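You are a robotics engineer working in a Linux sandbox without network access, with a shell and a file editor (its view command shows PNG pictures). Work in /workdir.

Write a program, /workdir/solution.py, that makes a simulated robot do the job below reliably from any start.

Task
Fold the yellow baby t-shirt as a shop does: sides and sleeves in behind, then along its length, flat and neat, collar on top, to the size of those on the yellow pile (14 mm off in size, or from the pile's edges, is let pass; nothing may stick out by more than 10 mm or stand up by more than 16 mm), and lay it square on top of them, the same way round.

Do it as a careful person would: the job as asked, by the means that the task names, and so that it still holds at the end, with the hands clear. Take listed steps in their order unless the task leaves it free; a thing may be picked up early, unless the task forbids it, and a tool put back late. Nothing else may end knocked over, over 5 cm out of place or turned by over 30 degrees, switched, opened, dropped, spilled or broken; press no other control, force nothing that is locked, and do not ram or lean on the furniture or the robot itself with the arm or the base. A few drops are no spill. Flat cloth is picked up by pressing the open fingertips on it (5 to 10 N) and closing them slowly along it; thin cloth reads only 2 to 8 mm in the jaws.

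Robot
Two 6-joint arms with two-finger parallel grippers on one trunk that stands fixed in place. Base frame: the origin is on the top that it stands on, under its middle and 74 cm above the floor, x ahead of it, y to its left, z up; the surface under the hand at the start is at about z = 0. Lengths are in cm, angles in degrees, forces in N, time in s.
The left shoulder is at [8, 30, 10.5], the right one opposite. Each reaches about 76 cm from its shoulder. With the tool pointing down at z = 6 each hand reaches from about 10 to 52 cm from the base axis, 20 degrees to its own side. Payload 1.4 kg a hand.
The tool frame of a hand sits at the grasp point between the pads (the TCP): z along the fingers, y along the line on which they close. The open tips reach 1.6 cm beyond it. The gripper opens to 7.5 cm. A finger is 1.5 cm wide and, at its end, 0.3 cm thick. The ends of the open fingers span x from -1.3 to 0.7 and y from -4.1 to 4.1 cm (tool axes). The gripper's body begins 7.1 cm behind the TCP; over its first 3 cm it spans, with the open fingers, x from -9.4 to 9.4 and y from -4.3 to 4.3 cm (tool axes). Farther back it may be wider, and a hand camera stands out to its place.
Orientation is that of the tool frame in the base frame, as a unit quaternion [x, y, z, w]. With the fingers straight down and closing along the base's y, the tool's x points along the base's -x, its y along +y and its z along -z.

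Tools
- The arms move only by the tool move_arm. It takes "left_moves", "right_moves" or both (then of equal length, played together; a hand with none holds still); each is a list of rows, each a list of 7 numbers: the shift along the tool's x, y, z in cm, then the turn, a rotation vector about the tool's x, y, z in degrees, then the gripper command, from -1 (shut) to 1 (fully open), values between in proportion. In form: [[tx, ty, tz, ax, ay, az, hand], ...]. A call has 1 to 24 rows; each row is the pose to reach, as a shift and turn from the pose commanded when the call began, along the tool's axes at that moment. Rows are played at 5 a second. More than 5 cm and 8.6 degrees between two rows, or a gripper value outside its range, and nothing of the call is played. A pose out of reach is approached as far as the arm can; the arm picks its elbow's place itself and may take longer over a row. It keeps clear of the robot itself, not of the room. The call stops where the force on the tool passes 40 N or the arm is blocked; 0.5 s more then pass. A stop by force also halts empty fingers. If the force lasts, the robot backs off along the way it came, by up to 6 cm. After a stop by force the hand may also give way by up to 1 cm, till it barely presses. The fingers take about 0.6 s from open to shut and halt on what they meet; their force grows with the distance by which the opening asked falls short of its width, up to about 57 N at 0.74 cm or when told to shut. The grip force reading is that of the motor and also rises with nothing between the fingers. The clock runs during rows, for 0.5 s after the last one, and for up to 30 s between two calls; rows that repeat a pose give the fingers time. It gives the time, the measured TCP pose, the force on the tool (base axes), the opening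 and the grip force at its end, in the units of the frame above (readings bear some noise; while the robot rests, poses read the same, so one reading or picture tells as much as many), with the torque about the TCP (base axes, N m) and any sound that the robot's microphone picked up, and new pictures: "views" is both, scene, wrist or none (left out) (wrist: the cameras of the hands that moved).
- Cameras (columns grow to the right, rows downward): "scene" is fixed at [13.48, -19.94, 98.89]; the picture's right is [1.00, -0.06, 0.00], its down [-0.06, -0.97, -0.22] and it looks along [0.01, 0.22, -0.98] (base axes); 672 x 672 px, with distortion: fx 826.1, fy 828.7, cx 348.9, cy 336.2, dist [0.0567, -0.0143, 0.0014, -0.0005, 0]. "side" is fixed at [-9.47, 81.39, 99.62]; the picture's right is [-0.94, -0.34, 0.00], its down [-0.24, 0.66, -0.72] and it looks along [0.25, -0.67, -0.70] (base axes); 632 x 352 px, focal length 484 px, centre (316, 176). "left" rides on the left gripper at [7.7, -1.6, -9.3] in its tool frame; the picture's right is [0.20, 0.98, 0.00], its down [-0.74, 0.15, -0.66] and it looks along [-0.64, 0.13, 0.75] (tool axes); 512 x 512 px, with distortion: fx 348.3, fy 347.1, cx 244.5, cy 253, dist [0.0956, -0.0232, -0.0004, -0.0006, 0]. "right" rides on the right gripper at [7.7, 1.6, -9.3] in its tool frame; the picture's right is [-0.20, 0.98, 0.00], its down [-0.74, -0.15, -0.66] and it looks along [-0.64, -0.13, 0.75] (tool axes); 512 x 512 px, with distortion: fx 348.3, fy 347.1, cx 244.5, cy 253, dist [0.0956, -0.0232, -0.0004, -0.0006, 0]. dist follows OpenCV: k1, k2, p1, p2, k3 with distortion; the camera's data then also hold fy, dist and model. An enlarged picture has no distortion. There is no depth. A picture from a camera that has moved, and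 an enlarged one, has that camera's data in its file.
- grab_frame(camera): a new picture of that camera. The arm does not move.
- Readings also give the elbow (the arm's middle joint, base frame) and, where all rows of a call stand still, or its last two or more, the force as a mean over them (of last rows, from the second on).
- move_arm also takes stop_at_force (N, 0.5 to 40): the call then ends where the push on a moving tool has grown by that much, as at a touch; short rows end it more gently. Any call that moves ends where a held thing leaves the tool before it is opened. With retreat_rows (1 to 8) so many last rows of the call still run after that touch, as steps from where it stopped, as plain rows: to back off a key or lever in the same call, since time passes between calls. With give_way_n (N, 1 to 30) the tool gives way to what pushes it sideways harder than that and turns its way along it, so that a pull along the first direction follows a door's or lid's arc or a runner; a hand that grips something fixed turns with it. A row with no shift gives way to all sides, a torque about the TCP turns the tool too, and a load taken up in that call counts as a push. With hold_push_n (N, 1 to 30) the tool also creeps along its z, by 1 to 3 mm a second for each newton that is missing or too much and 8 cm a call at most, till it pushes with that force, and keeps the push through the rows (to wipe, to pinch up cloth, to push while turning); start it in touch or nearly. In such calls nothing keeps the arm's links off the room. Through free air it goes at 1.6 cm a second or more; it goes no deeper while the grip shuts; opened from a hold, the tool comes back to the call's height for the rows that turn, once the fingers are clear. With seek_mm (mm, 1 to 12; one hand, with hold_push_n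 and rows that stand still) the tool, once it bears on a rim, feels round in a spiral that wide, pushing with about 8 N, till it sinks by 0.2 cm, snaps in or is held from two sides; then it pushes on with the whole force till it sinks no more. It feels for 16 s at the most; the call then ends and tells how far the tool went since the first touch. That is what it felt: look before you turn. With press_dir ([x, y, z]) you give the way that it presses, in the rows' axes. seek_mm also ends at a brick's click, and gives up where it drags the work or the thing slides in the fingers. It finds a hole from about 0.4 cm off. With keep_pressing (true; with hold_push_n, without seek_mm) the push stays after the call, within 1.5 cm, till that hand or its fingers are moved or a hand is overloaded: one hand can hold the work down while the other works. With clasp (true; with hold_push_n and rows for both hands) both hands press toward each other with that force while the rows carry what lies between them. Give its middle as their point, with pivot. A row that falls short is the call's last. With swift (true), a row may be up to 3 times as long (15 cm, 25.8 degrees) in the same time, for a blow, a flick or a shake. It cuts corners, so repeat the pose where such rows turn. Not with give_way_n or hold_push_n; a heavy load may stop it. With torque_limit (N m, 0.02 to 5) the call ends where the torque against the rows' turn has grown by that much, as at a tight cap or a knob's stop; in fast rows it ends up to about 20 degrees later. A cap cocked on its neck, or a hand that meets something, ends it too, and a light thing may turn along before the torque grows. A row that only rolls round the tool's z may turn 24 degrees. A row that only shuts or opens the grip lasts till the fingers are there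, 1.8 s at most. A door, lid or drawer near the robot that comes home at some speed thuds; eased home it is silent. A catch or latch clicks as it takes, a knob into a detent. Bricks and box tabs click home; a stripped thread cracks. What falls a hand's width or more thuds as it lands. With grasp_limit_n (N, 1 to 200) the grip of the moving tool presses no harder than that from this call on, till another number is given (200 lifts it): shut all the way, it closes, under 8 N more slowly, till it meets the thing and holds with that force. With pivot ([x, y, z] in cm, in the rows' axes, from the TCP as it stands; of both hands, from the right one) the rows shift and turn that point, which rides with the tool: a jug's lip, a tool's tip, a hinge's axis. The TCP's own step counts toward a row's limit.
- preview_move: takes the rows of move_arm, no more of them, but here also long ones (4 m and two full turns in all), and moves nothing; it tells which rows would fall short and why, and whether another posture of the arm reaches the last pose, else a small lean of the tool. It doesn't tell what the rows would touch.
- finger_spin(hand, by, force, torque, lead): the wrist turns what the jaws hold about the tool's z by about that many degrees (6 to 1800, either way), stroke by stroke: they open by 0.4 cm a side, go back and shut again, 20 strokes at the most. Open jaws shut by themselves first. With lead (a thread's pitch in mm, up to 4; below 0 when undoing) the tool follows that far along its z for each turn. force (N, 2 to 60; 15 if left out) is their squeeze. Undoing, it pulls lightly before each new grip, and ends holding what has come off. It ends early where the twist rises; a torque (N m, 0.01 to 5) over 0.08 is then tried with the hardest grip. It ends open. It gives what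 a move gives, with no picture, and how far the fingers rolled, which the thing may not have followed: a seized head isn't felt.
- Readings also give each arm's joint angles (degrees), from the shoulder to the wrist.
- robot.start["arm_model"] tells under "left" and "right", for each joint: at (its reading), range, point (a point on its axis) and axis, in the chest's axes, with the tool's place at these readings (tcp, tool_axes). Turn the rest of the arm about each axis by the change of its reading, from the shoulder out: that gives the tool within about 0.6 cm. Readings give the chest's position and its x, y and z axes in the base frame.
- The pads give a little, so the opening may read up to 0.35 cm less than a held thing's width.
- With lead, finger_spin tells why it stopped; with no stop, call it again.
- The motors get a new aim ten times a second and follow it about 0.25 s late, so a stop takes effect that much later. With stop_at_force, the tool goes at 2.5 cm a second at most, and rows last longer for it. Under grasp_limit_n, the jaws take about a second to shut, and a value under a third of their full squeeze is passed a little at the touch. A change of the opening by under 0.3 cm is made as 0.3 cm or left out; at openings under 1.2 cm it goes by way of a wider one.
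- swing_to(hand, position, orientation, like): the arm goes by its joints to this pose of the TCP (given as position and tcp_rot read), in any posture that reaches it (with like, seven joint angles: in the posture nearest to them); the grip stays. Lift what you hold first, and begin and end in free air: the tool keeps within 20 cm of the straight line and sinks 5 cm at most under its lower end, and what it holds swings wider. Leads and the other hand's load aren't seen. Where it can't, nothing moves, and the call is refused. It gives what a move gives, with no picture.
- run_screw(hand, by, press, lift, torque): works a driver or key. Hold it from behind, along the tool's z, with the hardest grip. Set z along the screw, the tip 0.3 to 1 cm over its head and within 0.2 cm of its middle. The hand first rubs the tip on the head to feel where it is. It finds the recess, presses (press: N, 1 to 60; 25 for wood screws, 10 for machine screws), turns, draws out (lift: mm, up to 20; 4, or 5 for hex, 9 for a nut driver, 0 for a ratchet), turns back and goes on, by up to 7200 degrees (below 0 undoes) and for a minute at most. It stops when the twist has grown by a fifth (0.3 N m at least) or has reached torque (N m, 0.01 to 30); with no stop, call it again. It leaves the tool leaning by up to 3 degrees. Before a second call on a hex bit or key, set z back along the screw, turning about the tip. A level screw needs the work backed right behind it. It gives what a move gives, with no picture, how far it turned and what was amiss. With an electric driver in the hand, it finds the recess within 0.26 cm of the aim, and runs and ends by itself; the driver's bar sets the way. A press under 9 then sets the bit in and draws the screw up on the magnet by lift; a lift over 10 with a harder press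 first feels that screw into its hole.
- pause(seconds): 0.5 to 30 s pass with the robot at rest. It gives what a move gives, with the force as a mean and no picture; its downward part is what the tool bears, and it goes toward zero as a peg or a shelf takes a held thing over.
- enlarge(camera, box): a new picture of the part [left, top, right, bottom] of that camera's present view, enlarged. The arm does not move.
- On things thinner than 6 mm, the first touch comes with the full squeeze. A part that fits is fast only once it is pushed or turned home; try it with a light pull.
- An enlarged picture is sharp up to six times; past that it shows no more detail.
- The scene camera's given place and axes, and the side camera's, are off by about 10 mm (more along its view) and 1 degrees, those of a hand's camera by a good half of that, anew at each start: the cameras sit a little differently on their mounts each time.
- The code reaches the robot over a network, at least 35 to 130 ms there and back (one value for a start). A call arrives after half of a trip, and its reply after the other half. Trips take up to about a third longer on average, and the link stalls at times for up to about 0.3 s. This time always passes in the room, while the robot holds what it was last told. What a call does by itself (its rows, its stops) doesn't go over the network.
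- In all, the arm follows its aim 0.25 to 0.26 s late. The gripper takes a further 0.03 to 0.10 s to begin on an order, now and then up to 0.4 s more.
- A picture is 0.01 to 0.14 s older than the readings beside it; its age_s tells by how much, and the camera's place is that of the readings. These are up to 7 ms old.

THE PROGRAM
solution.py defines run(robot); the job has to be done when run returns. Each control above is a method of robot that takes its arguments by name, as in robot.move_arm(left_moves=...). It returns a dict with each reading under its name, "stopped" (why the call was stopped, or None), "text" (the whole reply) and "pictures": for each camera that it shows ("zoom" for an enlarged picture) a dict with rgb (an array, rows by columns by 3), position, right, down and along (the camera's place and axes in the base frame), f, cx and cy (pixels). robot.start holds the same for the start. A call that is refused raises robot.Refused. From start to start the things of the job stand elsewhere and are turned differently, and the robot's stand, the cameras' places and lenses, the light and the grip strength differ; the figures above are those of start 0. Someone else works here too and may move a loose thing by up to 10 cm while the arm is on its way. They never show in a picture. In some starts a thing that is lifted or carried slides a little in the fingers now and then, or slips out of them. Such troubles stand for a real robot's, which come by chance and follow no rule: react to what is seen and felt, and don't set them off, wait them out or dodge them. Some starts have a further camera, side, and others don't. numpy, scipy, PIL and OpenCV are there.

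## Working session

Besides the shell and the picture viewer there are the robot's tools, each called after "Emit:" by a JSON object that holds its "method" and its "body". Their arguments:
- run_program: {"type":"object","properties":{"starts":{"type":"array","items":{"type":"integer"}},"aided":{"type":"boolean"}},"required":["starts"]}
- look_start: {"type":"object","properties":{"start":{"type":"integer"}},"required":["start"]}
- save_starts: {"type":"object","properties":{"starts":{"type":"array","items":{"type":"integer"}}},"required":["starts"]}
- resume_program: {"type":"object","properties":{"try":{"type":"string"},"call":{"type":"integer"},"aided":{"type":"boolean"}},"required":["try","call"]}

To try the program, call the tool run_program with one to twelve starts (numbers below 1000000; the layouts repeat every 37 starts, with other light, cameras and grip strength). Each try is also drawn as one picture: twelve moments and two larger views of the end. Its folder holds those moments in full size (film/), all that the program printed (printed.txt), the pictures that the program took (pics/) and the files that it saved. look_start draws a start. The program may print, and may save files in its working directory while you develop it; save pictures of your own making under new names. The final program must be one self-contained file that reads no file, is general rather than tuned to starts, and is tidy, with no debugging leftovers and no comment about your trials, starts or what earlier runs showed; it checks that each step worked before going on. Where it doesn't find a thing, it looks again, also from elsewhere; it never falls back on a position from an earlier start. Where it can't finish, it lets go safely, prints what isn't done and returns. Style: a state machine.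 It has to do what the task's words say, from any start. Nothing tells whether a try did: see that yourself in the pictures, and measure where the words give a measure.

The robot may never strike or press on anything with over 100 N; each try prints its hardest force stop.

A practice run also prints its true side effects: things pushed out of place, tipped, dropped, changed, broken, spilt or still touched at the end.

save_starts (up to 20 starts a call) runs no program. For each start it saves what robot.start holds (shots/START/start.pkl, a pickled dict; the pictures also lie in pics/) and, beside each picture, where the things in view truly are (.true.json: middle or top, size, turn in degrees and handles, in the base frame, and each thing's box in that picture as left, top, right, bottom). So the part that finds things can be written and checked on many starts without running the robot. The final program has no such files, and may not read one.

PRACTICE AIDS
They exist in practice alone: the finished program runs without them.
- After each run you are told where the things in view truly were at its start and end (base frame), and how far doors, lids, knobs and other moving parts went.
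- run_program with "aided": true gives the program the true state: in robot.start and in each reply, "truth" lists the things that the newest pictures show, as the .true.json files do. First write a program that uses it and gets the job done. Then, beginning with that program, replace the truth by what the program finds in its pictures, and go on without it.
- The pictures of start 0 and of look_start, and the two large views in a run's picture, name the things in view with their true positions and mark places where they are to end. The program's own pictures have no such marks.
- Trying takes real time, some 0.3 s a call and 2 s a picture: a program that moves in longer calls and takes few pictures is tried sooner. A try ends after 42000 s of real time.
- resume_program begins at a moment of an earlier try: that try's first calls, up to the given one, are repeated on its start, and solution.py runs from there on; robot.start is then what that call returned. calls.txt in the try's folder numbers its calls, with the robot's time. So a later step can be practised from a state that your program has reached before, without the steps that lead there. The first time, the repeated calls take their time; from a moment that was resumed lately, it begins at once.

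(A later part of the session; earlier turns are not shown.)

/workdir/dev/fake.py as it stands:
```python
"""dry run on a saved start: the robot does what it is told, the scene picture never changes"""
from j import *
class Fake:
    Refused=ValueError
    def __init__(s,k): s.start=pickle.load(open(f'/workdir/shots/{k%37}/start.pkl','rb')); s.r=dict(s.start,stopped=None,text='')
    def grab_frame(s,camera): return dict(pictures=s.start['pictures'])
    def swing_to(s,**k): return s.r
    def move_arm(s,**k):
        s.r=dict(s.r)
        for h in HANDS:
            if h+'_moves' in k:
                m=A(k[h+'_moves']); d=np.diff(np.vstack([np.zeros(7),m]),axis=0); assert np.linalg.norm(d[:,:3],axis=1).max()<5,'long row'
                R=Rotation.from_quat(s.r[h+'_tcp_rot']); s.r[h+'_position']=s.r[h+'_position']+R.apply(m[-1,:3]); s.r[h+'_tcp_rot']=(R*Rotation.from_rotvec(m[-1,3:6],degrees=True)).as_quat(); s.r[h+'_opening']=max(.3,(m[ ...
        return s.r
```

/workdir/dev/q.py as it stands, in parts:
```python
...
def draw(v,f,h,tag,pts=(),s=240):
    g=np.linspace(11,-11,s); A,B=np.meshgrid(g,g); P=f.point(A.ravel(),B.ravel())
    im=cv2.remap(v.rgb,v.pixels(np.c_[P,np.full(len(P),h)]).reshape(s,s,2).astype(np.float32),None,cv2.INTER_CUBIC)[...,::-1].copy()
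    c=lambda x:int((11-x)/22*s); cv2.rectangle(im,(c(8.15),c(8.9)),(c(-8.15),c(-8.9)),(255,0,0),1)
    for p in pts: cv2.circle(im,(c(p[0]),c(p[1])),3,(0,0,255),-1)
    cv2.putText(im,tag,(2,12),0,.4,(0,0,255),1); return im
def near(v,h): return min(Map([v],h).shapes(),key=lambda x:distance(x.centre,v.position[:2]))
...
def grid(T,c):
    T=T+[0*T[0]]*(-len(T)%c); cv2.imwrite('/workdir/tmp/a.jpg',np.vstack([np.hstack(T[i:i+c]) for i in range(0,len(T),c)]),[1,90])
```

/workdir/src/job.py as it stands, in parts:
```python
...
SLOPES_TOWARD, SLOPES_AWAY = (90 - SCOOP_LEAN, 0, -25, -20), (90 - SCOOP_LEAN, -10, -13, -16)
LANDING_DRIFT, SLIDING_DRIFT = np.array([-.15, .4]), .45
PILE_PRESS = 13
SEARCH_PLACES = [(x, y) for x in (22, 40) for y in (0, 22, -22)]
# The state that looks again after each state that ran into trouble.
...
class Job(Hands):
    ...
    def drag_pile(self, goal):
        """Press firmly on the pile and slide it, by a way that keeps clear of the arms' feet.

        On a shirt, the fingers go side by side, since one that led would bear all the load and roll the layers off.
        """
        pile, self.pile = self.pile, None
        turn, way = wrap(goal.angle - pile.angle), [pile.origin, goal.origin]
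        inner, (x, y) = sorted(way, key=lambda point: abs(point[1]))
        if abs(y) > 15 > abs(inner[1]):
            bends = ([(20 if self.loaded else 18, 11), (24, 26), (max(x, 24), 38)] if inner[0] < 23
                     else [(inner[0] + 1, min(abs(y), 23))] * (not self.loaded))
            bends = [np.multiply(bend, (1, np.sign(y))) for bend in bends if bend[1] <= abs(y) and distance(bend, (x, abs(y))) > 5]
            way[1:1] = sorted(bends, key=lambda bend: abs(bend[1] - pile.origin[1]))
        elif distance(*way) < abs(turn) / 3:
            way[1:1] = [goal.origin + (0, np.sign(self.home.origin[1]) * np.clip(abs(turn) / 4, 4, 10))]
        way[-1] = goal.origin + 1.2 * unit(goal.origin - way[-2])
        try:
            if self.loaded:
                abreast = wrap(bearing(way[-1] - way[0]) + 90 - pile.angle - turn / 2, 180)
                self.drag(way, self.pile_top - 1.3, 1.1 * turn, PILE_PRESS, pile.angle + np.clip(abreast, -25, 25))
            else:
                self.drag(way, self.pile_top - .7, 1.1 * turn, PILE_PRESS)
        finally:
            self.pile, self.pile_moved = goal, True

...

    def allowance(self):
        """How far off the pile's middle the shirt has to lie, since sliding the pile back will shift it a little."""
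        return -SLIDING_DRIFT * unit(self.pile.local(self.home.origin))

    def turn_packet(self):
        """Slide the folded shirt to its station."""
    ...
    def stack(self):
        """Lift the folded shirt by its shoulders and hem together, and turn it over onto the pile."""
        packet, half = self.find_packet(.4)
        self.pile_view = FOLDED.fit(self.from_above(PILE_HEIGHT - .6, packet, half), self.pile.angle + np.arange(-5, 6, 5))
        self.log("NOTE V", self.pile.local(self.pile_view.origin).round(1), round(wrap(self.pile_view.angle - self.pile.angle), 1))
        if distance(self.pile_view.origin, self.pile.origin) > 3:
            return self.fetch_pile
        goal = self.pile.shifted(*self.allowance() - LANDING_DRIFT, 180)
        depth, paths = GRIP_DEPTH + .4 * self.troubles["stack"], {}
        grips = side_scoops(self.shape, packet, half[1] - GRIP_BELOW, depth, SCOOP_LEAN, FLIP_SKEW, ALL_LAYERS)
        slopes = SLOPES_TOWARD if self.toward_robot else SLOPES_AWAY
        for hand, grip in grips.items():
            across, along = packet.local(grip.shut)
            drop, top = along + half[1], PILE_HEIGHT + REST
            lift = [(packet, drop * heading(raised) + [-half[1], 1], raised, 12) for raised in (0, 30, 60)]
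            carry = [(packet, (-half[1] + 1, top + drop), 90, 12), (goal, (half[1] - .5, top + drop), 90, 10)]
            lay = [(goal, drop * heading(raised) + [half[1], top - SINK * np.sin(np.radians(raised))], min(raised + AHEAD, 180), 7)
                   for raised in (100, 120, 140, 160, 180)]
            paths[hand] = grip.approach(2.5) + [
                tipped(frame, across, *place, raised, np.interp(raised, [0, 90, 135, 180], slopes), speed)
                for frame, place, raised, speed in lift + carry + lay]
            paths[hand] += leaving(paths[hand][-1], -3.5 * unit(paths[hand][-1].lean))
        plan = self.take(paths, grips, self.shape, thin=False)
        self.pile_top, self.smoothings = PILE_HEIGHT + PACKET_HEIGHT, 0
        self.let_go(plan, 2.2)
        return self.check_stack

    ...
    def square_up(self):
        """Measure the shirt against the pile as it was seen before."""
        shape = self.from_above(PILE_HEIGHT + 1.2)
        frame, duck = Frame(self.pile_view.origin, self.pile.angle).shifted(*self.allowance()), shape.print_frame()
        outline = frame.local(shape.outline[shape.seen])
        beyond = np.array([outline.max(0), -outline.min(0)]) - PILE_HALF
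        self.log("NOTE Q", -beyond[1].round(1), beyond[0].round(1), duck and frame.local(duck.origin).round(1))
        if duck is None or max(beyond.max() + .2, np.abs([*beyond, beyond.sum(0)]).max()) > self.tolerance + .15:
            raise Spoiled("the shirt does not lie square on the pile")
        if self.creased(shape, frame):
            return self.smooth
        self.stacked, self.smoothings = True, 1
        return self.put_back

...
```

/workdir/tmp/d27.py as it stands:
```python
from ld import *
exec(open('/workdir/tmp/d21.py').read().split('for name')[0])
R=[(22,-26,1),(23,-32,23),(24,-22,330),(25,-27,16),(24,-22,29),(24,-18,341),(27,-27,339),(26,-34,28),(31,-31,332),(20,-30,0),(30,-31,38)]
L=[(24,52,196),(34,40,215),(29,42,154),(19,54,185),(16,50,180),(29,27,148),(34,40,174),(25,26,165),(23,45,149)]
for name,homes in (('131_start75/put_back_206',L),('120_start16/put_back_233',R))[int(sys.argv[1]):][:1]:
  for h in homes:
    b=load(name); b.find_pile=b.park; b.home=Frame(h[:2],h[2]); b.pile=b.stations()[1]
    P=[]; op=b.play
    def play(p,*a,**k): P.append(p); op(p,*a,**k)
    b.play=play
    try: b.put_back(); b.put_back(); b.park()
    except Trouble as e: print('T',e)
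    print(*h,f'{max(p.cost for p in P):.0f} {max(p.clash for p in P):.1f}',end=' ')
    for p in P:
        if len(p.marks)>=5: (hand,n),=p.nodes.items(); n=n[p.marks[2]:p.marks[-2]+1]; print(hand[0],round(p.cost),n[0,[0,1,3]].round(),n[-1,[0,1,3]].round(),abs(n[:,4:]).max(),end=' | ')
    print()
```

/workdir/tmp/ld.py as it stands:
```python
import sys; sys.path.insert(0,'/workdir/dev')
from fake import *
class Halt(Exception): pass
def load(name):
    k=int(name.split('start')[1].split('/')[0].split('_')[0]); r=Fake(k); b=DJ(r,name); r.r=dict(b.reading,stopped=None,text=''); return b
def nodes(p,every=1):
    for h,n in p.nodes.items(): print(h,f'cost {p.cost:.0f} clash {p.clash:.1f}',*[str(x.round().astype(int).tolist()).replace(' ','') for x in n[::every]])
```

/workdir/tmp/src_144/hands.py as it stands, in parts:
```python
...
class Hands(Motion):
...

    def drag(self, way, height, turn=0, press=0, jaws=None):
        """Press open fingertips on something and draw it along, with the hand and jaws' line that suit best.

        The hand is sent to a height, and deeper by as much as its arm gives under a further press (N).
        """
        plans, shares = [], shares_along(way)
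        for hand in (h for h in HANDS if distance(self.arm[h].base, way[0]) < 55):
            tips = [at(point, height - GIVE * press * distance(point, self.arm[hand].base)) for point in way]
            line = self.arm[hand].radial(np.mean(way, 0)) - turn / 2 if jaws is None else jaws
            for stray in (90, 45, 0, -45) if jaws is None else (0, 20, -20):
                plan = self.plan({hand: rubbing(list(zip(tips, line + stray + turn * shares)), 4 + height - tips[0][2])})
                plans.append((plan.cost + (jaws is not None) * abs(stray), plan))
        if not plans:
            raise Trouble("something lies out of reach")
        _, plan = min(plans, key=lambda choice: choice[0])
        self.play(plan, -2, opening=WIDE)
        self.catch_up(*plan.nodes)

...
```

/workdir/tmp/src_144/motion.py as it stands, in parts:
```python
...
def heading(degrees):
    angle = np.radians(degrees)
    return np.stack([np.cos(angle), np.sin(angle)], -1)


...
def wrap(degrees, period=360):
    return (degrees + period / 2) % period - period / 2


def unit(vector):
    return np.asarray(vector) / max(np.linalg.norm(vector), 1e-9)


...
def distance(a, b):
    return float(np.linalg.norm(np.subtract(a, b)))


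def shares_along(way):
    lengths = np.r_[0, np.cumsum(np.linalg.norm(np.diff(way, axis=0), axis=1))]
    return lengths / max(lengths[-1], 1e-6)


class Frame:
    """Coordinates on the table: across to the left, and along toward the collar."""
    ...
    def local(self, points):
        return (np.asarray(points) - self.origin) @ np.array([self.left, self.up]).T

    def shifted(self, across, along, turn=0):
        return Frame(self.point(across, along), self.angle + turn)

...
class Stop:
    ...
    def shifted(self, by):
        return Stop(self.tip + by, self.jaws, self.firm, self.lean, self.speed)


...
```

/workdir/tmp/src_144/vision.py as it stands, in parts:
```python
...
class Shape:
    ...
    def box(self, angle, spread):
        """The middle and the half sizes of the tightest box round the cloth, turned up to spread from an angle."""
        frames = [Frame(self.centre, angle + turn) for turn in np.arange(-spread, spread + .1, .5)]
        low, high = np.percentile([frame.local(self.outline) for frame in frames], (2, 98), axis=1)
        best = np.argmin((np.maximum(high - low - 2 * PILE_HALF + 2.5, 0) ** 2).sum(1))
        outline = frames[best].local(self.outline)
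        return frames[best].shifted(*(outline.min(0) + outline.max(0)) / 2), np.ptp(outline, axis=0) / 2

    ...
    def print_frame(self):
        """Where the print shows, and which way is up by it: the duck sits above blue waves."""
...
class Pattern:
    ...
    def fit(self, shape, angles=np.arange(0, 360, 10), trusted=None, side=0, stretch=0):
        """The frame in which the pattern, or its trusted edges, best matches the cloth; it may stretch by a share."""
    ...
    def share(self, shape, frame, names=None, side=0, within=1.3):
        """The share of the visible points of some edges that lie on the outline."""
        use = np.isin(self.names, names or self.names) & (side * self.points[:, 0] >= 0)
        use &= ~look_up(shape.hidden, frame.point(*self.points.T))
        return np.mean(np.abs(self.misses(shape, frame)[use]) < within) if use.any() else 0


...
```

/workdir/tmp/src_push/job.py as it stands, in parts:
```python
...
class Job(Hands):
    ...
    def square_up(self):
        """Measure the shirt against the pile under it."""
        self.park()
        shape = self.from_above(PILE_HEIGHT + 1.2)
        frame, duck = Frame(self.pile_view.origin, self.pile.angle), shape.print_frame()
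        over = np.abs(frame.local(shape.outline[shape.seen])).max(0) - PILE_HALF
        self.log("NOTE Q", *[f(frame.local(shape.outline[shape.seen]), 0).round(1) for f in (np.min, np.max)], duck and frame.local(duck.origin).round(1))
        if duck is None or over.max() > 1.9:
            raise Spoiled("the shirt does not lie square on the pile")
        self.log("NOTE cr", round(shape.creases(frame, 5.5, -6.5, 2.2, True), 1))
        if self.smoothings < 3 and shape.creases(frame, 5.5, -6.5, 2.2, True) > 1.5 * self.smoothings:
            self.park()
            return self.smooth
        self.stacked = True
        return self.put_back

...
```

```bash
cd /workdir && ls runs/144_start3000 | head; cat runs/144_start3013/printed.txt | tail -20; cat tmp/d21.py | head -40
```

```text
calls.txt
film
film.png
pics
printed.txt
solution.py
turn_packet: the folded shirt is rumpled
square_up: the shirt does not lie square on the pile
put_back: a pose is out of reach
Not done: the shirt does not lie folded and square on the pile.
from ld import *
L=[(24,52,196),(34,40,215),(29,42,154),(19,54,185),(19,50,193),(23,52,179),(16,50,180),(29,27,148),(31,40,177),(28,50,166),(34,40,174),(24,41,161),(26,36,203),(32,39,202),(25,31,163),(30,32,155),(25,32,190),(27,45,203),(23,45,149),(25,26,165),(27,32,197),(21,52,173),(26,30,188)]
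R=[(22,-26,1),(23,-32,23),(24,-22,330),(25,-27,16),(24,-22,29),(31,-23,36),(24,-18,341),(27,-27,339),(31,-24,326),(30,-31,38),(30,-24,351),(26,-34,28),(31,-31,332),(25,-28,21)]
for name,homes in (('120_start35/put_back_230',L),('120_start16/put_back_233',R)):
  for h in homes:
    b=load(name); b.find_pile=b.park; b.home=Frame(h[:2],h[2]); b.report=lambda n:b.park(); out=[]
    P=[]; op=b.play
    def play(p,*a,**k): P.append(p); op(p,*a,**k)
    b.play=play
    for st in (b.put_back,b.touch_up):
        P.clear()
        try: st(); b.park()
        except Trouble as e: out.append('T')
        out.append(f'{max(p.cost for p in P):.0f} {max(p.clash for p in P):.1f}')
    print(*h,':',*out,end=' | ')
```

```bash
cd /workdir && for k in 3000 3002 3006 3013 3017 3020 3024 3028 3033 3035; do tail -1 runs/144_start$k/calls.txt | cut -c1-60; done; ls runs/144_start3028/pics | grep -v json | tail -22 | tr '\n' ' '; python3 - <<'E'
import json,glob,numpy as np
for f in sorted(glob.glob('/workdir/runs/144_start3028/pics/*right*.json'))[-5:]:
    d=json.load(open(f)); print(f[-16:],np.round(d['position'],1),np.round(d['along'],2),np.round(d['right'],2))
E
cat dev/q.py; cat tmp/ld.py
```

```text
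233 611.7 s move_arm
242 671.5 s move_arm
246 678.1 s move_arm
461 1294.3 s move_arm
245 678.6 s move_arm
246 663.8 s move_arm
355 977.8 s move_arm
282 799.2 s move_arm
408 1154.0 s move_arm
224 594.8 s move_arm
210_scene.png 212_right.png 215_scene.png 217_right.png 224_scene.png 226_right.png 236_scene.png 243_scene.png 244_scene.png 245_right.png 253_scene.png 254_right.png 256_scene.png 257_right.png 261_scene.png 270_scene.png 289_right.png 291_scene.png 292_right.png 301_scene.png 302_right.png 308_right.png s/257_right.json [38.   0.8 36.6] [ 0.08 -0.18 -0.98] [ 1.   -0.01  0.09]
s/289_right.json [38.2  1.1 36.6] [ 0.08 -0.18 -0.98] [ 1.   -0.01  0.08]
s/292_right.json [37.9  2.6 34. ] [ 0.13 -0.18 -0.98] [0.98 0.17 0.1 ]
s/302_right.json [ 29.2 -24.8  34.2] [-0.06 -0.2  -0.98] [ 0.76 -0.65  0.09]
s/308_right.json [ 30.8 -25.   35.2] [-0.07 -0.2  -0.98] [ 0.76 -0.65  0.08]
from rect import *
def V(p): return View(pic(p),white_balance(pic(os.path.dirname(p)+f"/000_{p[:-4].split('_')[-1]}.png")))
def draw(v,f,h,tag,pts=(),s=240):
    g=np.linspace(11,-11,s); A,B=np.meshgrid(g,g); P=f.point(A.ravel(),B.ravel())
    im=cv2.remap(v.rgb,v.pixels(np.c_[P,np.full(len(P),h)]).reshape(s,s,2).astype(np.float32),None,cv2.INTER_CUBIC)[...,::-1].copy()
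    c=lambda x:int((11-x)/22*s); cv2.rectangle(im,(c(8.15),c(8.9)),(c(-8.15),c(-8.9)),(255,0,0),1)
    for p in pts: cv2.circle(im,(c(p[0]),c(p[1])),3,(0,0,255),-1)
    cv2.putText(im,tag,(2,12),0,.4,(0,0,255),1); return im
def near(v,h): return min(Map([v],h).shapes(),key=lambda x:distance(x.centre,v.position[:2]))
def pile_frame(v,ang):
    d=v.position[:2]; v.blank(Frame(d+20.6*heading(ang+180),0),np.array([9.8,20])[::-1],0)
    sh=near(v,5.4); f=FOLDED.fit(sh,ang+np.arange(-10,11,5)); return f,sh
def P(run,n): return glob.glob(f'/workdir/runs/{run}/pics/{int(n):03d}_*.png')[0]
def grid(T,c):
    T=T+[0*T[0]]*(-len(T)%c); cv2.imwrite('/workdir/tmp/a.jpg',np.vstack([np.hstack(T[i:i+c]) for i in range(0,len(T),c)]),[1,90])
import sys; sys.path.insert(0,'/workdir/dev')
from fake import *
class Halt(Exception): pass
def load(name):
    k=int(name.split('start')[1].split('/')[0].split('_')[0]); r=Fake(k); b=DJ(r,name); r.r=dict(b.reading,stopped=None,text=''); return b
def nodes(p,every=1):
    for h,n in p.nodes.items(): print(h,f'cost {p.cost:.0f} clash {p.clash:.1f}',*[str(x.round().astype(int).tolist()).replace(' ','') for x in n[::every]])
```

```bash
cd /workdir && cat > tmp/e148.py <<'E'
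import sys; sys.path.insert(0,'/workdir/dev'); from ed import *
sub(H,"def drag(self, way, height, turn=0, press=0, jaws=None):","def drag(self, way, height, turn=0, press=0, jaws=None, opening=WIDE):")
sub(H,"        self.play(plan, -2, opening=WIDE)\n        self.catch_up","        self.play(plan, -2, opening=opening)\n        self.catch_up")
sub(J,"LANDING_DRIFT, SLIDING_DRIFT = np.array([-.15, .4]), .45\nPILE_PRESS = 13\n",
 "# How far from where it is aimed (across, along) the shirt comes to rest when it is turned over.\nDRIFT_TOWARD, DRIFT_AWAY = np.array([-.15, .4]), np.array([-.15, .7])\nPILE_PRESS, PRESS_BELOW = 13, 3.6\n")
sub(J,'''        On a shirt, the fingers go side by side, since one that led would bear all the load and roll the layers off.
''','''        On a shirt, the fingers keep off the collar and go side by side, since one that led would roll the layers off.
''')
sub(J,'''                self.drag(way, self.pile_top - 1.3, 1.1 * turn, PILE_PRESS, pile.angle + np.clip(abreast, -25, 25))
''','''                way = way - PRESS_BELOW * heading(pile.angle + turn * shares_along(way))
                self.drag(way, self.pile_top - 1.3, 1.1 * turn, PILE_PRESS, pile.angle + np.clip(abreast, -25, 25), 4)
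''')
sub(J,'''    def allowance(self):
        """How far off the pile's middle the shirt has to lie, since sliding the pile back will shift it a little."""
        return -SLIDING_DRIFT * unit(self.pile.local(self.home.origin))

''','')
sub(J,'''        goal = self.pile.shifted(*self.allowance() - LANDING_DRIFT, 180)
''','''        slopes, drift = (SLOPES_TOWARD, DRIFT_TOWARD) if self.toward_robot else (SLOPES_AWAY, DRIFT_AWAY)
        goal = self.pile.shifted(*-drift, 180)
''')
sub(J,'''        slopes = SLOPES_TOWARD if self.toward_robot else SLOPES_AWAY
''','')
sub(J,"Frame(self.pile_view.origin, self.pile.angle).shifted(*self.allowance()), shape","Frame(self.pile_view.origin, self.pile.angle), shape")
E
python3 tmp/e148.py && grep -n "allowance" -r src/*.py dev/*.py; cd tmp/dry && export PYTHONPATH=$PYTHONPATH:/workdir/tmp; (python3 ../d27.py 0 > ../o0.txt 2>&1 &) ; python3 ../d27.py 1; sleep 3; cat ../o0.txt
```

```text
22 -26 1 12 -1.0 r 12 [36.  0. 65.] [ 18. -27.  66.] 0.0 | 
23 -32 23 12 -1.0 r 12 [36.  0. 65.] [ 19. -34.  90.] 0.0 | 
24 -22 330 9 -1.4 r 9 [36.  0. 70.] [ 20. -21.  37.] 0.0 | 
25 -27 16 10 -1.4 r 10 [36.  0. 65.] [ 21. -29.  83.] 0.0 | 
24 -22 29 10 -1.3 r 10 [36.  0. 65.] [ 20. -25.  97.] 0.0 | 
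24 -18 341 9 -1.4 r 9 [36.  0. 65.] [ 20. -18.  44.] 0.0 | 
27 -27 339 10 -1.4 r 10 [36.  0. 76.] [ 23. -27.  53.] 0.0 | 
26 -34 28 11 -1.1 r 11 [36.  0. 65.] [ 22. -37.  96.] 0.0 | 
31 -31 332 7 -1.6 r 7 [36.  0. 89.] [ 28. -30.  58.] 0.0 | 
T no clear path for the arms
20 -30 0 37 0.9 r 33 [36.  0. 45.] [ 16. -31.  30.] 16.0 | 
30 -31 38 10 -1.4 r 10 [36.  0. 65.] [ 27. -34. 107.] 0.0 | 
24 52 196 4 -1.6 l 4 [  21.    1. -108.] [ 29.  35. -99.] 0.0 | l 4 [29. 34. 89.] [27. 54. 98.] 0.0 | 
34 40 215 3 -1.6 l 3 [  21.    1. -115.] [ 31.  28. -96.] 0.0 | l 3 [ 31.  27. -98.] [ 37.  43. -78.] 0.0 | 
29 42 154 4 -1.6 l 4 [  21.    1. -101.] [  29.   26. -116.] 0.0 | l 4 [29. 25. 82.] [33. 42. 68.] 0.0 | 
19 54 185 5 -1.6 l 4 [  21.    1. -105.] [  29.   34. -102.] 0.0 | l 5 [ 29.  33. 105.] [ 22.  55. 107.] 0.0 | 
16 50 180 5 -1.6 l 4 [  21.    1. -104.] [  29.   34. -104.] 0.0 | l 5 [ 29.  33. 115.] [ 19.  51. 115.] 0.0 | 
29 27 148 9 -0.9 l 9 [  21.    1. -101.] [  33.   25. -121.] 0.0 | 
34 40 174 4 -1.6 l 4 [  21.    1. -111.] [  32.   27. -115.] 0.0 | l 4 [31. 26. 67.] [38. 41. 63.] 0.0 | 
25 26 165 4 -1.6 l 4 [  21.    1. -100.] [  29.   26. -117.] 0.0 | 
23 45 149 4 -1.5 l 2 [ 21.   1. -99.] [  29.   28. -116.] 0.0 | l 4 [28. 27. 99.] [26. 44. 82.] 0.0 | 
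```

```bash
cd /workdir && cat tmp/f2.py; ls -t tmp/*.py | head -8; cat dev/ends.py
```

```text
import sys; sys.path.insert(0,'/workdir/dev'); from q import *
D={3000:(178,213,[(-1.1,-.9),(-.9,7.4)]),3002:(206,240,[(1,0),(.6,9.3)]),3006:(212,245,[]),3013:(325,377,[]),3017:(202,235,[(-1,-.6),(-3.7,7.6)]),3020:(213,249,[(-.1,-.9),(-.9,7.8)]),3024:(331,363,[(-.3,0),(-1.7,8.1)]),3028:(254,292,[(.5,-.7),(-1.6,7.9)]),3033:(386,417,[(.7,0),(1.2,9)]),3035:(189,223,[(.1,-.9),(-2.2,7.5)])}
T=[]
for k,(a,b,pts) in D.items():
    r=f'144_start{k}'; v,w=V(P(r,a)),V(P(r,b)); ang=180 if v.position[0]<28 else 0
    f,sh=pile_frame(v,ang); s2=near(w,7.2); o=f.local(s2.outline[s2.seen]); o1=f.local(sh.outline[sh.seen])
    print(k,'cam',v.position.round(1),(w.position-v.position).round(1),'rot',round(np.degrees(Rotation.from_matrix(w.axes@v.axes.T).magnitude())),'pile',o1.min(0).round(1),o1.max(0).round(1),'Q',(o.min(0)+PILE_HALF).round(1),(o.max(0)-PILE_HALF).round(1))
    T.append(np.vstack([draw(v,f,5.4,str(k)),draw(w,f,7.2,'',pts)]))
grid(T,5)
tmp/e148.py
tmp/f3.py
tmp/f2.py
tmp/sol_144.py
tmp/d27.py
tmp/e41.py
tmp/sol_140.py
tmp/f1.py
# ends.py RUN [starts]: per start: empty pile, last view at the station, last view at home
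from rect import *
run=sys.argv[1]; ks=sys.argv[2:] or sorted(r.split('start')[1] for r in glob.glob(f'/workdir/runs/{run}_start*')); cols=[]
for k in ks:
    W=[p for p in sorted(glob.glob(f'/workdir/runs/{run}_start{k}/pics/*.png')) if 'scene' not in p and 'side' not in p]
    pos={p:json.load(open(p[:-4]+'.json'))['position'] for p in W}
    st=[p for p in W if pos[p][2]>24 and abs(pos[p][1])<8]
    print(k,[os.path.basename(p)[:5] for p in W[-8:]])
    cols.append(np.vstack([rect(st[-1]),rect(W[-1])]))
c=min(5,len(cols)); cols+=[0*cols[0]]*(-len(cols)%c)
cv2.imwrite('/workdir/tmp/a.jpg',np.vstack([np.hstack(cols[i:i+c]) for i in range(0,len(cols),c)]),[1,90])
```

```bash
cd /workdir && python3 - <<'E'
import sys; sys.path.insert(0,'/workdir/dev'); from ed import *
sub(J,'''                way = way - PRESS_BELOW * heading(''','''                room = min(distance(point, self.arm[h].base) for h in HANDS for point in way) - 12
                way = way - np.clip(room, 0, PRESS_BELOW) * heading(''')
E
cat tmp/f3.py; python3 tmp/f3.py; cd tmp/dry && export PYTHONPATH=$PYTHONPATH:/workdir/tmp; python3 ../d27.py 1 | grep -E "^(T|20|22)"
```

```text
import glob,re,numpy as np
num=lambda s:[float(x) for x in re.findall(r'-?\d+\.?\d*',s)]
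rows=[]
for f in sorted(glob.glob('runs/1[1-3]*_start*/log.txt')):
    run=int(f.split('/')[1].split('_')[0])
    if run<115: continue
    cur=None; st=''
    for l in open(f):
        if l.startswith('STATE'):
            st=l.split()[1]
            if st=='stack': cur=dict(n=f.split('/')[1].replace('_start',':')); rows.append(cur); cur['pile']=pile if 'pile' in globals() else None
        if l.startswith('PILE'): pile=num(l)
        if cur is None: continue
        if st=='stack':
            if l.startswith('NOTE V'): cur['V']=num(l)
            if l.startswith('NOTE K'): cur['K']=num(l)
            if l.startswith('OFFSET'): cur['O'+l.split()[1][0]]=num(l)
            if l.startswith('PINCH'): cur['P']=num(l)[1:]
        for k in('laid','square','Q'):
            if l.startswith('NOTE '+k) and k not in cur: cur[k]=num(l)
for r in rows:
    if 'Q' in r and len(r.get('square',[]))>12:
        p=r['pile']; e=np.round([p[0]-p[3],p[1]-p[4]],1) if len(p)>5 else None; q=r['Q']; s=r['square']
        print(r['n'].ljust(7),'L' if p[0]<28 else 'R','laid',r.get('laid',[0]*3)[:3],'sq',s[:4],'cx',round((min(s[5:13:2])+max(s[5:13:2]))/2,1),'Q',q[:4],'V',r['V'][:2],'e',e,'K',r['K'][:2],'O',r.get('Ol',[0,0])[1],r.get('Or',[0,0])[1],'P',r.get('P'))
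115:17  R laid [11.7, 0.9, 0.1] sq [8.9, 0.8, 0.2, 1.1] cx 0.2 Q [-7.3, -7.6, 9.0, 9.0] V [-0.1, 0.0] e [0.1 0.6] K [16.1, 17.2] O 0 0 P [0.81, 0.55]
115:26  R laid [10.6, 0.5, -3.1] sq [9.2, -0.0, -3.1, -1.6] cx 0.2 Q [-9.1, -11.6, 7.7, 8.1] V [0.0, 0.2] e [-0.3  0.5] K [16.0, 17.4] O 0 0 P [0.35, 0.35]
115:27  R laid [10.7, -0.6, 0.1] sq [9.5, -0.8, 0.2, -1.0] cx -0.8 Q [-9.6, -7.7, 7.2, 9.0] V [0.5, -0.3] e None K [16.4, 17.4] O 0 0 P [0.75, 0.82]
116:0   R laid [11.5, 0.1, -1.3] sq [8.9, -0.3, -1.0, 0.3] cx -1.2 Q [-10.0, -9.0, 7.9, 8.7] V [0.1, -0.0] e [-0.6  0. ] K [17.2, 16.8] O 0 0 P [0.6, 0.55]
116:20  R laid [11.5, -0.4, -0.1] sq [8.9, -0.3, 0.0, -0.5] cx -0.4 Q [-8.8, -7.9, 7.8, 9.7] V [0.7, -0.6] e None K [16.7, 18.0] O 0 0 P [0.65, 0.7]
116:22  L laid [11.2, 0.4, -1.9] sq [9.1, 0.4, -1.8, -0.2] cx 0.5 Q [-8.2, -9.5, 8.0, 8.4] V [0.2, 0.4] e None K [16.2, 19.2] O 0 0 P [0.48, 0.48]
116:23  L laid [11.6, 0.6, -0.7] sq [8.9, 0.3, -0.5, 0.5] cx 0.9 Q [-8.7, -8.6, 7.8, 9.4] V [0.7, 0.3] e None K [16.0, 17.6] O 0 0 P [0.57, 0.55]
116:26  R laid [11.4, -0.0, -1.2] sq [9.1, 0.1, -0.9, -0.4] cx 0.8 Q [-8.1, -8.2, 8.5, 8.8] V [0.3, -0.2] e None K [16.9, 18.5] O 0 0 P [0.54, 0.46]
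116:28  L laid [10.3, 0.6, -0.8] sq [9.4, 0.1, -0.7, -0.6] cx 0.4 Q [-8.5, -8.4, 7.5, 9.9] V [0.1, -0.1] e None K [15.1, 17.8] O 0 0 P [0.68, 0.81]
116:33  R laid [10.4, -0.5, -1.2] sq [9.2, 0.1, -1.0, -0.2] cx 1.2 Q [-10.0, -8.6, 7.6, 8.9] V [1.1, 0.1] e None K [17.0, 18.0] O 0 0 P [0.74, 0.55]
117:10  L laid [11.5, -0.0, -0.9] sq [8.9, 0.3, -0.9, -0.4] cx 0.0 Q [-7.9, -9.3, 8.3, 7.8] V [0.1, 1.0] e None K [15.1, 17.6] O 0 0 P [0.89, 0.86]
117:29  R laid [12.6, -0.3, -0.8] sq [9.8, 0.1, -0.6, -0.6] cx 0.1 Q [-8.1, -8.4, 8.0, 8.2] V [0.6, 0.1] e None K [16.3, 18.1] O 0 0 P [0.49, 0.68]
117:5   L laid [11.8, 0.4, -0.7] sq [9.1, 0.4, -0.7, -0.3] cx 0.4 Q [-8.4, -8.8, 8.5, 8.9] V [-0.2, 0.4] e None K [16.6, 18.0] O 0 0 P [0.55, 0.81]
118:14  L laid [11.3, 1.5, -2.5] sq [9.2, 3.6, -2.3, 0.4] cx 3.8 Q [-7.1, -9.8, 11.1, 9.0] V [-0.4, 0.6] e None K [16.3, 17.9] O 0 0 P [0.46, 0.84]
118:21  L laid [10.5, 0.3, -1.7] sq [9.6, 0.1, -1.7, -2.9] cx -0.0 Q [-8.4, -9.9, 8.5, 7.8] V [-0.6, 0.6] e None K [16.5, 18.4] O 0 0 P [0.68, 0.66]
118:25  L laid [11.6, 0.3, -0.7] sq [8.8, 0.2, -0.7, -0.6] cx -0.6 Q [-8.6, -8.7, 8.0, 8.9] V [-0.2, 0.2] e None K [16.2, 18.2] O 0 0 P [0.68, 0.72]
118:3   L laid [11.5, -0.3, -1.2] sq [9.1, -0.6, -1.1, -1.9] cx -0.4 Q [-8.5, -9.2, 7.4, 8.1] V [-0.0, 0.8] e None K [15.6, 18.4] O 0 0 P [0.7, 0.7]
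118:32  R laid [10.5, 0.3, -0.3] sq [9.3, 0.1, -0.1, -0.8] cx -0.2 Q [-12.6, -7.9, 7.3, 9.1] V [0.7, -0.4] e None K [16.0, 18.3] O 0 0 P [0.76, 0.72]
118:9   L laid [11.0, 0.5, -0.8] sq [9.1, -0.7, -0.8, -0.8] cx -0.9 Q [-9.3, -8.9, 8.0, 8.1] V [-0.4, 0.4] e None K [16.6, 18.6] O 0 0 P [0.7, 0.78]
120:16  R laid [11.7, 0.0, -0.8] sq [9.0, 0.1, -0.4, -3.0] cx 0.0 Q [-8.9, -8.5, 8.3, 8.7] V [0.3, -0.1] e None K [16.5, 18.3] O 0 0 P [0.74, 0.64]
120:32  R laid [11.6, -0.2, -0.4] sq [9.0, -0.4, -0.3, -1.4] cx 0.0 Q [-8.6, -8.2, 8.5, 8.4] V [0.4, -0.2] e None K [17.4, 17.5] O 0 0 P [0.72, 0.68]
120:35  L laid [10.6, 1.1, -0.9] sq [9.2, 0.9, -0.9, 0.5] cx 1.4 Q [-8.1, -9.0, 9.0, 7.8] V [0.4, 0.2] e None K [16.3, 18.1] O 0 0 P [0.66, 0.75]
120:36  L laid [10.6, 0.0, -0.5] sq [8.9, 0.1, -0.5, -0.2] cx 0.2 Q [-9.1, -8.7, 8.2, 9.6] V [0.2, -0.1] e None K [16.4, 17.3] O 0 0 P [0.76, 0.84]
130:11  L laid [10.7, -0.2, -0.2] sq [8.9, -0.8, -0.0, -0.6] cx -1.0 Q [-5.3, -0.7, -1.1, 0.8] V [0.6, 0.3] e None K [16.7, 17.9] O 0 0 P [0.72, 0.65]
130:13  L laid [11.7, 0.8, -1.2] sq [8.9, 0.6, -0.8, -0.1] cx 0.8 Q [-0.2, -0.4, -0.1, -0.5] V [-0.2, 0.7] e None K [15.9, 18.5] O 0 0 P [0.48, 0.7]
130:14  L laid [11.4, 0.9, -1.1] sq [9.1, 0.3, -0.9, 1.7] cx -0.2 Q [-0.8, -0.2, 0.4, -0.7] V [-0.2, 0.8] e None K [17.3, 18.0] O 0 0 P [0.65, 0.84]
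130:27  R laid [11.3, 0.7, -0.6] sq [8.8, 0.5, -0.2, 0.4] cx -0.0 Q [-1.2, 0.5, -0.3, 0.3] V [0.3, -0.3] e None K [16.9, 18.5] O 0 0 P [0.68, 0.72]
130:27  R laid [11.1, 1.1, -0.5] sq [9.1, 0.6, -0.6, -0.2] cx 0.6 Q [0.3, 0.2, 0.4, -0.7] V [0.1, -0.4] e None K [16.5, 18.3] O 0 0 P [0.7, 0.77]
130:30  L laid [12.1, 2.1, -1.1] sq [9.1, 1.4, -1.0, 0.0] cx 1.2 Q [0.4, 0.2, 0.4, -0.8] V [-0.1, -0.0] e None K [16.0, 17.7] O 0 0 P [0.69, 0.75]
130:34  R laid [10.9, 0.3, -0.3] sq [9.1, 0.9, -0.0, 0.9] cx 1.2 Q [0.5, -0.0, 1.1, 0.1] V [0.1, 0.6] e None K [16.4, 18.0] O 0 0 P [0.87, 0.81]
131:18  L laid [11.2, 1.0, -0.9] sq [9.0, 0.9, -0.7, 1.4] cx 1.2 Q [-0.6, 0.4, 0.1, -0.4] V [0.2, 0.2] e None K [16.2, 18.2] O 0 0 P [0.76, 0.76]
131:19  L laid [10.8, 1.0, -1.1] sq [8.9, 1.1, -1.0, 1.3] cx 1.6 Q [-0.3, -0.5, 0.2, -0.3] V [-0.0, 0.3] e None K [16.0, 18.2] O 0 0 P [0.49, 0.76]
131:43  L laid [11.9, 0.5, -0.5] sq [9.7, 1.1, -0.3, -0.8] cx 1.0 Q [0.1, 0.1, -0.3, -0.7] V [0.5, 0.8] e None K [16.2, 18.5] O 0 0 P [0.67, 0.68]
131:7   L laid [11.4, 0.8, -0.6] sq [10.0, 0.8, -0.6, -0.9] cx 0.5 Q [0.3, 0.7, -0.0, -0.5] V [0.1, 0.6] e None K [15.6, 18.7] O 0 0 P [0.69, 0.79]
131:71  R laid [11.6, 1.1, -0.2] sq [9.1, 1.3, -0.2, 0.9] cx 1.7 Q [0.9, 0.2, 0.8, 0.2] V [0.5, -0.1] e None K [16.2, 18.4] O 0 0 P [0.73, 0.73]
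131:75  L laid [11.8, 1.3, -0.9] sq [9.3, 1.4, -0.9, 0.5] cx 1.3 Q [0.4, 0.0, 0.3, -0.6] V [-0.3, 0.5] e None K [15.6, 18.5] O 0 0 P [0.7, 0.75]
131:76  R laid [12.1, 1.1, -0.5] sq [9.0, 1.1, -0.2, -0.7] cx 0.8 Q [0.9, 0.2, 0.5, -0.3] V [0.1, 0.0] e None K [15.8, 18.5] O 0 0 P [0.72, 0.65]
22 -26 1 12 -1.0 r 12 [36.  0. 65.] [ 18. -27.  66.] 0.0 | 
20 -30 0 19 -0.9 r 19 [38.  0. 65.] [ 18. -31.  50.] 8.0 | 
```

```bash
cd /workdir && cat > tmp/f4.py <<'E'
import sys; sys.path.insert(0,'/workdir/dev'); from q import *
D={3000:213,3002:240,3006:245,3017:235,3020:249,3024:363,3028:289,3033:417,3035:223}
for k,b in D.items():
    r=f'144_start{k}'; w=V(P(r,b)); ang=180 if w.position[0]<28 else 0
    s=near(w,7.2); f,h=s.box(s.print_frame().angle,12); out=[k,(2*h).round(1),f.local(s.print_frame().origin).round(1),round(wrap(s.print_frame().angle-f.angle))]
    W=[p for p in sorted(glob.glob(f'/workdir/runs/{r}/pics/*.png')) if 'scene' not in p and 'side' not in p]
    s=near(V(W[-1]),7.2); f,g=s.box(s.print_frame().angle,12)
    print(*out,'|',(2*g).round(1),f.local(s.print_frame().origin).round(1),round(wrap(s.print_frame().angle-f.angle)),round(g[0]/g[1]/h[0]*h[1],3),round(FOLDED.share(s,FOLDED.fit(s,f.angle+np.arange(-10,11,5)),within=.8),2))
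E
python3 tmp/f4.py; grep -n "def box" -A14 src/vision.py
```

```text
3000 [16.9 17.3] [0.1 5. ] 1 | [17.2 16.8] [0.  4.7] 2 1.05 0.81
3002 [16.4 17.5] [-0.7  5.1] -9 | [16.2 18. ] [ 0.1 -4.6] -1 0.959 0.82
3006 [17.5 18.4] [ 0.2 -4.6] 1 | [19.1 19.3] [-0.5 -4.5] -2 1.041 0.49
3017 [18.4 19. ] [-4.9 -1. ] 12 | [17.7 20. ] [-5.3 -1.7] 12 0.91 0.64
3020 [15.8 16.8] [-1.  -4.3] -3 | [16.3 16.9] [-0.7 -3.6] -6 1.031 0.97
3024 [17. 17.] [0.7 5. ] 8 | [16.9 16.5] [0.9 4.9] 10 1.026 0.81
3028 [16.5 18.6] [-0.7 -4.8] -6 | [16.1 17.8] [-0.7 -4.4] -7 1.023 0.91
3033 [16.9 18.1] [ 0.1 -4.5] 2 | [16.8 17.6] [-0.5 -3.6] 5 1.02 0.69
3035 [18.9 21.1] [-3.  -3.6] -12 | [16.4 17.3] [-1.  -4.5] -1 1.05 0.91
308:    def box(self, angle, spread):
309-        """The middle and the half sizes of the tightest box round the cloth, turned up to spread from an angle."""
310-        frames = [Frame(self.centre, angle + turn) for turn in np.arange(-spread, spread + .1, .5)]
311-        low, high = np.percentile([frame.local(self.outline) for frame in frames], (2, 98), axis=1)
312-        best = np.argmin((np.maximum(high - low - 2 * PILE_HALF + 2.5, 0) ** 2).sum(1))
313-        outline = frames[best].local(self.outline)
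314-        return frames[best].shifted(*(outline.min(0) + outline.max(0)) / 2), np.ptp(outline, axis=0) / 2
315-
316-    def top(self):
317-        """The top of a stack, without the sides that the camera sees below it."""
318-        eye = self.map.view.position
319-        foot = GRID + (eye[:2] - GRID) * (self.map.height - 1) / (eye[2] - 1)
320-        mask = self.mask & look_up(self.mask | self.hidden, foot)
321-        return Shape(mask, self.map) if mask.sum() > .3 * self.mask.sum() else self
322-
```

```bash
cd /workdir && cat > tmp/f4.py <<'E'
import sys; sys.path.insert(0,'/workdir/dev'); from q import *
D={3000:213,3002:240,3006:245,3017:235,3020:249,3024:363,3028:289,3033:417,3035:223}
def yaw(k):
    d=json.load(open(glob.glob(f'/workdir/shots/{k%37}/**/*scene*.true.json',recursive=True)[0]))
    d=d['things'] if isinstance(d,dict) else d
    return d
print(yaw(3000))
E
python3 tmp/f4.py | cut -c1-1500
```

```text
[{'name': 'yellow baby t-shirt', 'centre': [23.9, 11.0, 1.7], 'corners': [[34.7, 11.3, 1.0], [29.8, 18.7, 3.2], [10.8, 17.6, 0.7], [24.5, -2.6, 1.1]], 'top_z': 5.2, 'own_corners': [[22.2, 7.0, 0.2], [25.6, 9.3, 0.2], [17.5, 18.8, 0.2], [31.5, 11.3, 1.2]], 'lies_open': 0.35, 'neck': [25.3, 2.3, 0.3], 'box': [100, 258, 324, 430]}, {'name': 'folded baby t-shirt', 'centre': [33.9, 40.0, 5.0], 'size': [16.3, 17.8, 2.0], 'yaw': 125.0, 'tilt': 0, 'foot_top_z': [4.0, 6.0], 'box': [-2, 91, 80, 234]}, {'name': 'aloe sample pack', 'centre': [39.5, -39.5, 1.2], 'size': [10.0, 2.4, 5.2], 'yaw': 94.0, 'tilt': 90, 'foot_top_z': [0.0, 2.4], 'box': [620, 351, 652, 399]}, {'name': 'folded baby t-shirt', 'centre': [33.5, 40.7, 3.0], 'size': [16.3, 17.8, 2.0], 'yaw': 126.0, 'tilt': 0, 'foot_top_z': [1.8, 4.2], 'box': [-2, 194, 81, 241]}, {'name': 'folded baby t-shirt',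 'centre': [33.3, 39.9, 1.0], 'size': [16.3, 17.8, 2.0], 'yaw': 123.0, 'tilt': 0, 'foot_top_z': [-0.2, 2.2], 'box': [-2, 124, 90, 253]}, {'name': 'rose sample pack', 'centre': [30.0, -39.5, 1.2], 'size': [10.0, 2.4, 5.2], 'yaw': 85.0, 'tilt': 90, 'foot_top_z': [0.0, 2.4], 'box': [601, 423, 680, 500]}]
```

```bash
cd /workdir && cat > tmp/f4.py <<'E'
import sys; sys.path.insert(0,'/workdir/dev'); from q import *
D={3000:213,3002:240,3006:245,3017:235,3020:249,3024:363,3028:289,3033:417,3035:223}
def yaw(k):
    for f in glob.glob(f'/workdir/shots/{k%37}/**/*.true.json',recursive=True):
        d=json.load(open(f)); d=d['things'] if isinstance(d,dict) else d
        y=[t['yaw'] for t in d if t['name'].startswith('folded')]
        if y: return y[0]+90
T=[]
for k,b in D.items():
    r=f'144_start{k}'; w=V(P(r,b)); ang=180 if w.position[0]<28 else 0
    s=near(w,7.2); f,h=s.box(ang,12); out=[k,(2*h).round(1),f.local(s.print_frame().origin).round(1),round(wrap(s.print_frame().angle-f.angle,90))]
    W=[p for p in sorted(glob.glob(f'/workdir/runs/{r}/pics/*.png')) if 'scene' not in p and 'side' not in p]
    v=V(W[-1]); s=near(v,7.2); f2,g=s.box(yaw(k) or 180,22)
    print(*out,'|',(2*g).round(1),f2.local(s.print_frame().origin).round(1),round(wrap(s.print_frame().angle-f2.angle,90)),round(g[0]/g[1]/h[0]*h[1],3))
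    T.append(np.vstack([draw(w,f,7.2,str(k),s=200),draw(v,f2,7.2,'',s=200)]))
grid(T,5)
E
python3 tmp/f4.py
```

```text
3000 [17.  17.3] [-0.1 -5. ] 1 | [17.2 16.8] [-0.  -4.7] 2 1.048
3002 [16.4 17.5] [ 0.7 -5.1] -9 | [16.2 18. ] [ 0.  -4.6] -1 0.96
3006 [17.6 18.3] [ 0.3 -4.5] 0 | [19.1 19.3] [-0.5 -4.5] -2 1.03
3017 [16.3 17.3] [-0.3 -5.3] 28 | [18.1 16.8] [ 0.7 -5.3] 27 1.145
3020 [15.8 16.8] [-1.1 -4.3] -3 | [16.3 16.9] [-0.8 -3.6] -5 1.03
3024 [17. 17.] [-0.7 -5. ] 8 | [16.9 16.6] [-1.2 -4.7] 13 1.024
3028 [16.5 18.6] [-0.8 -4.8] -6 | [16.1 17.8] [-0.7 -4.4] -7 1.017
3033 [16.9 18.1] [ 0.1 -4.5] 2 | [16.8 17.6] [-0.4 -3.6] 5 1.021
3035 [16.4 17.5] [-0.7 -4.8] 45 | [16.4 17.3] [-1.  -4.5] -1 1.013
```

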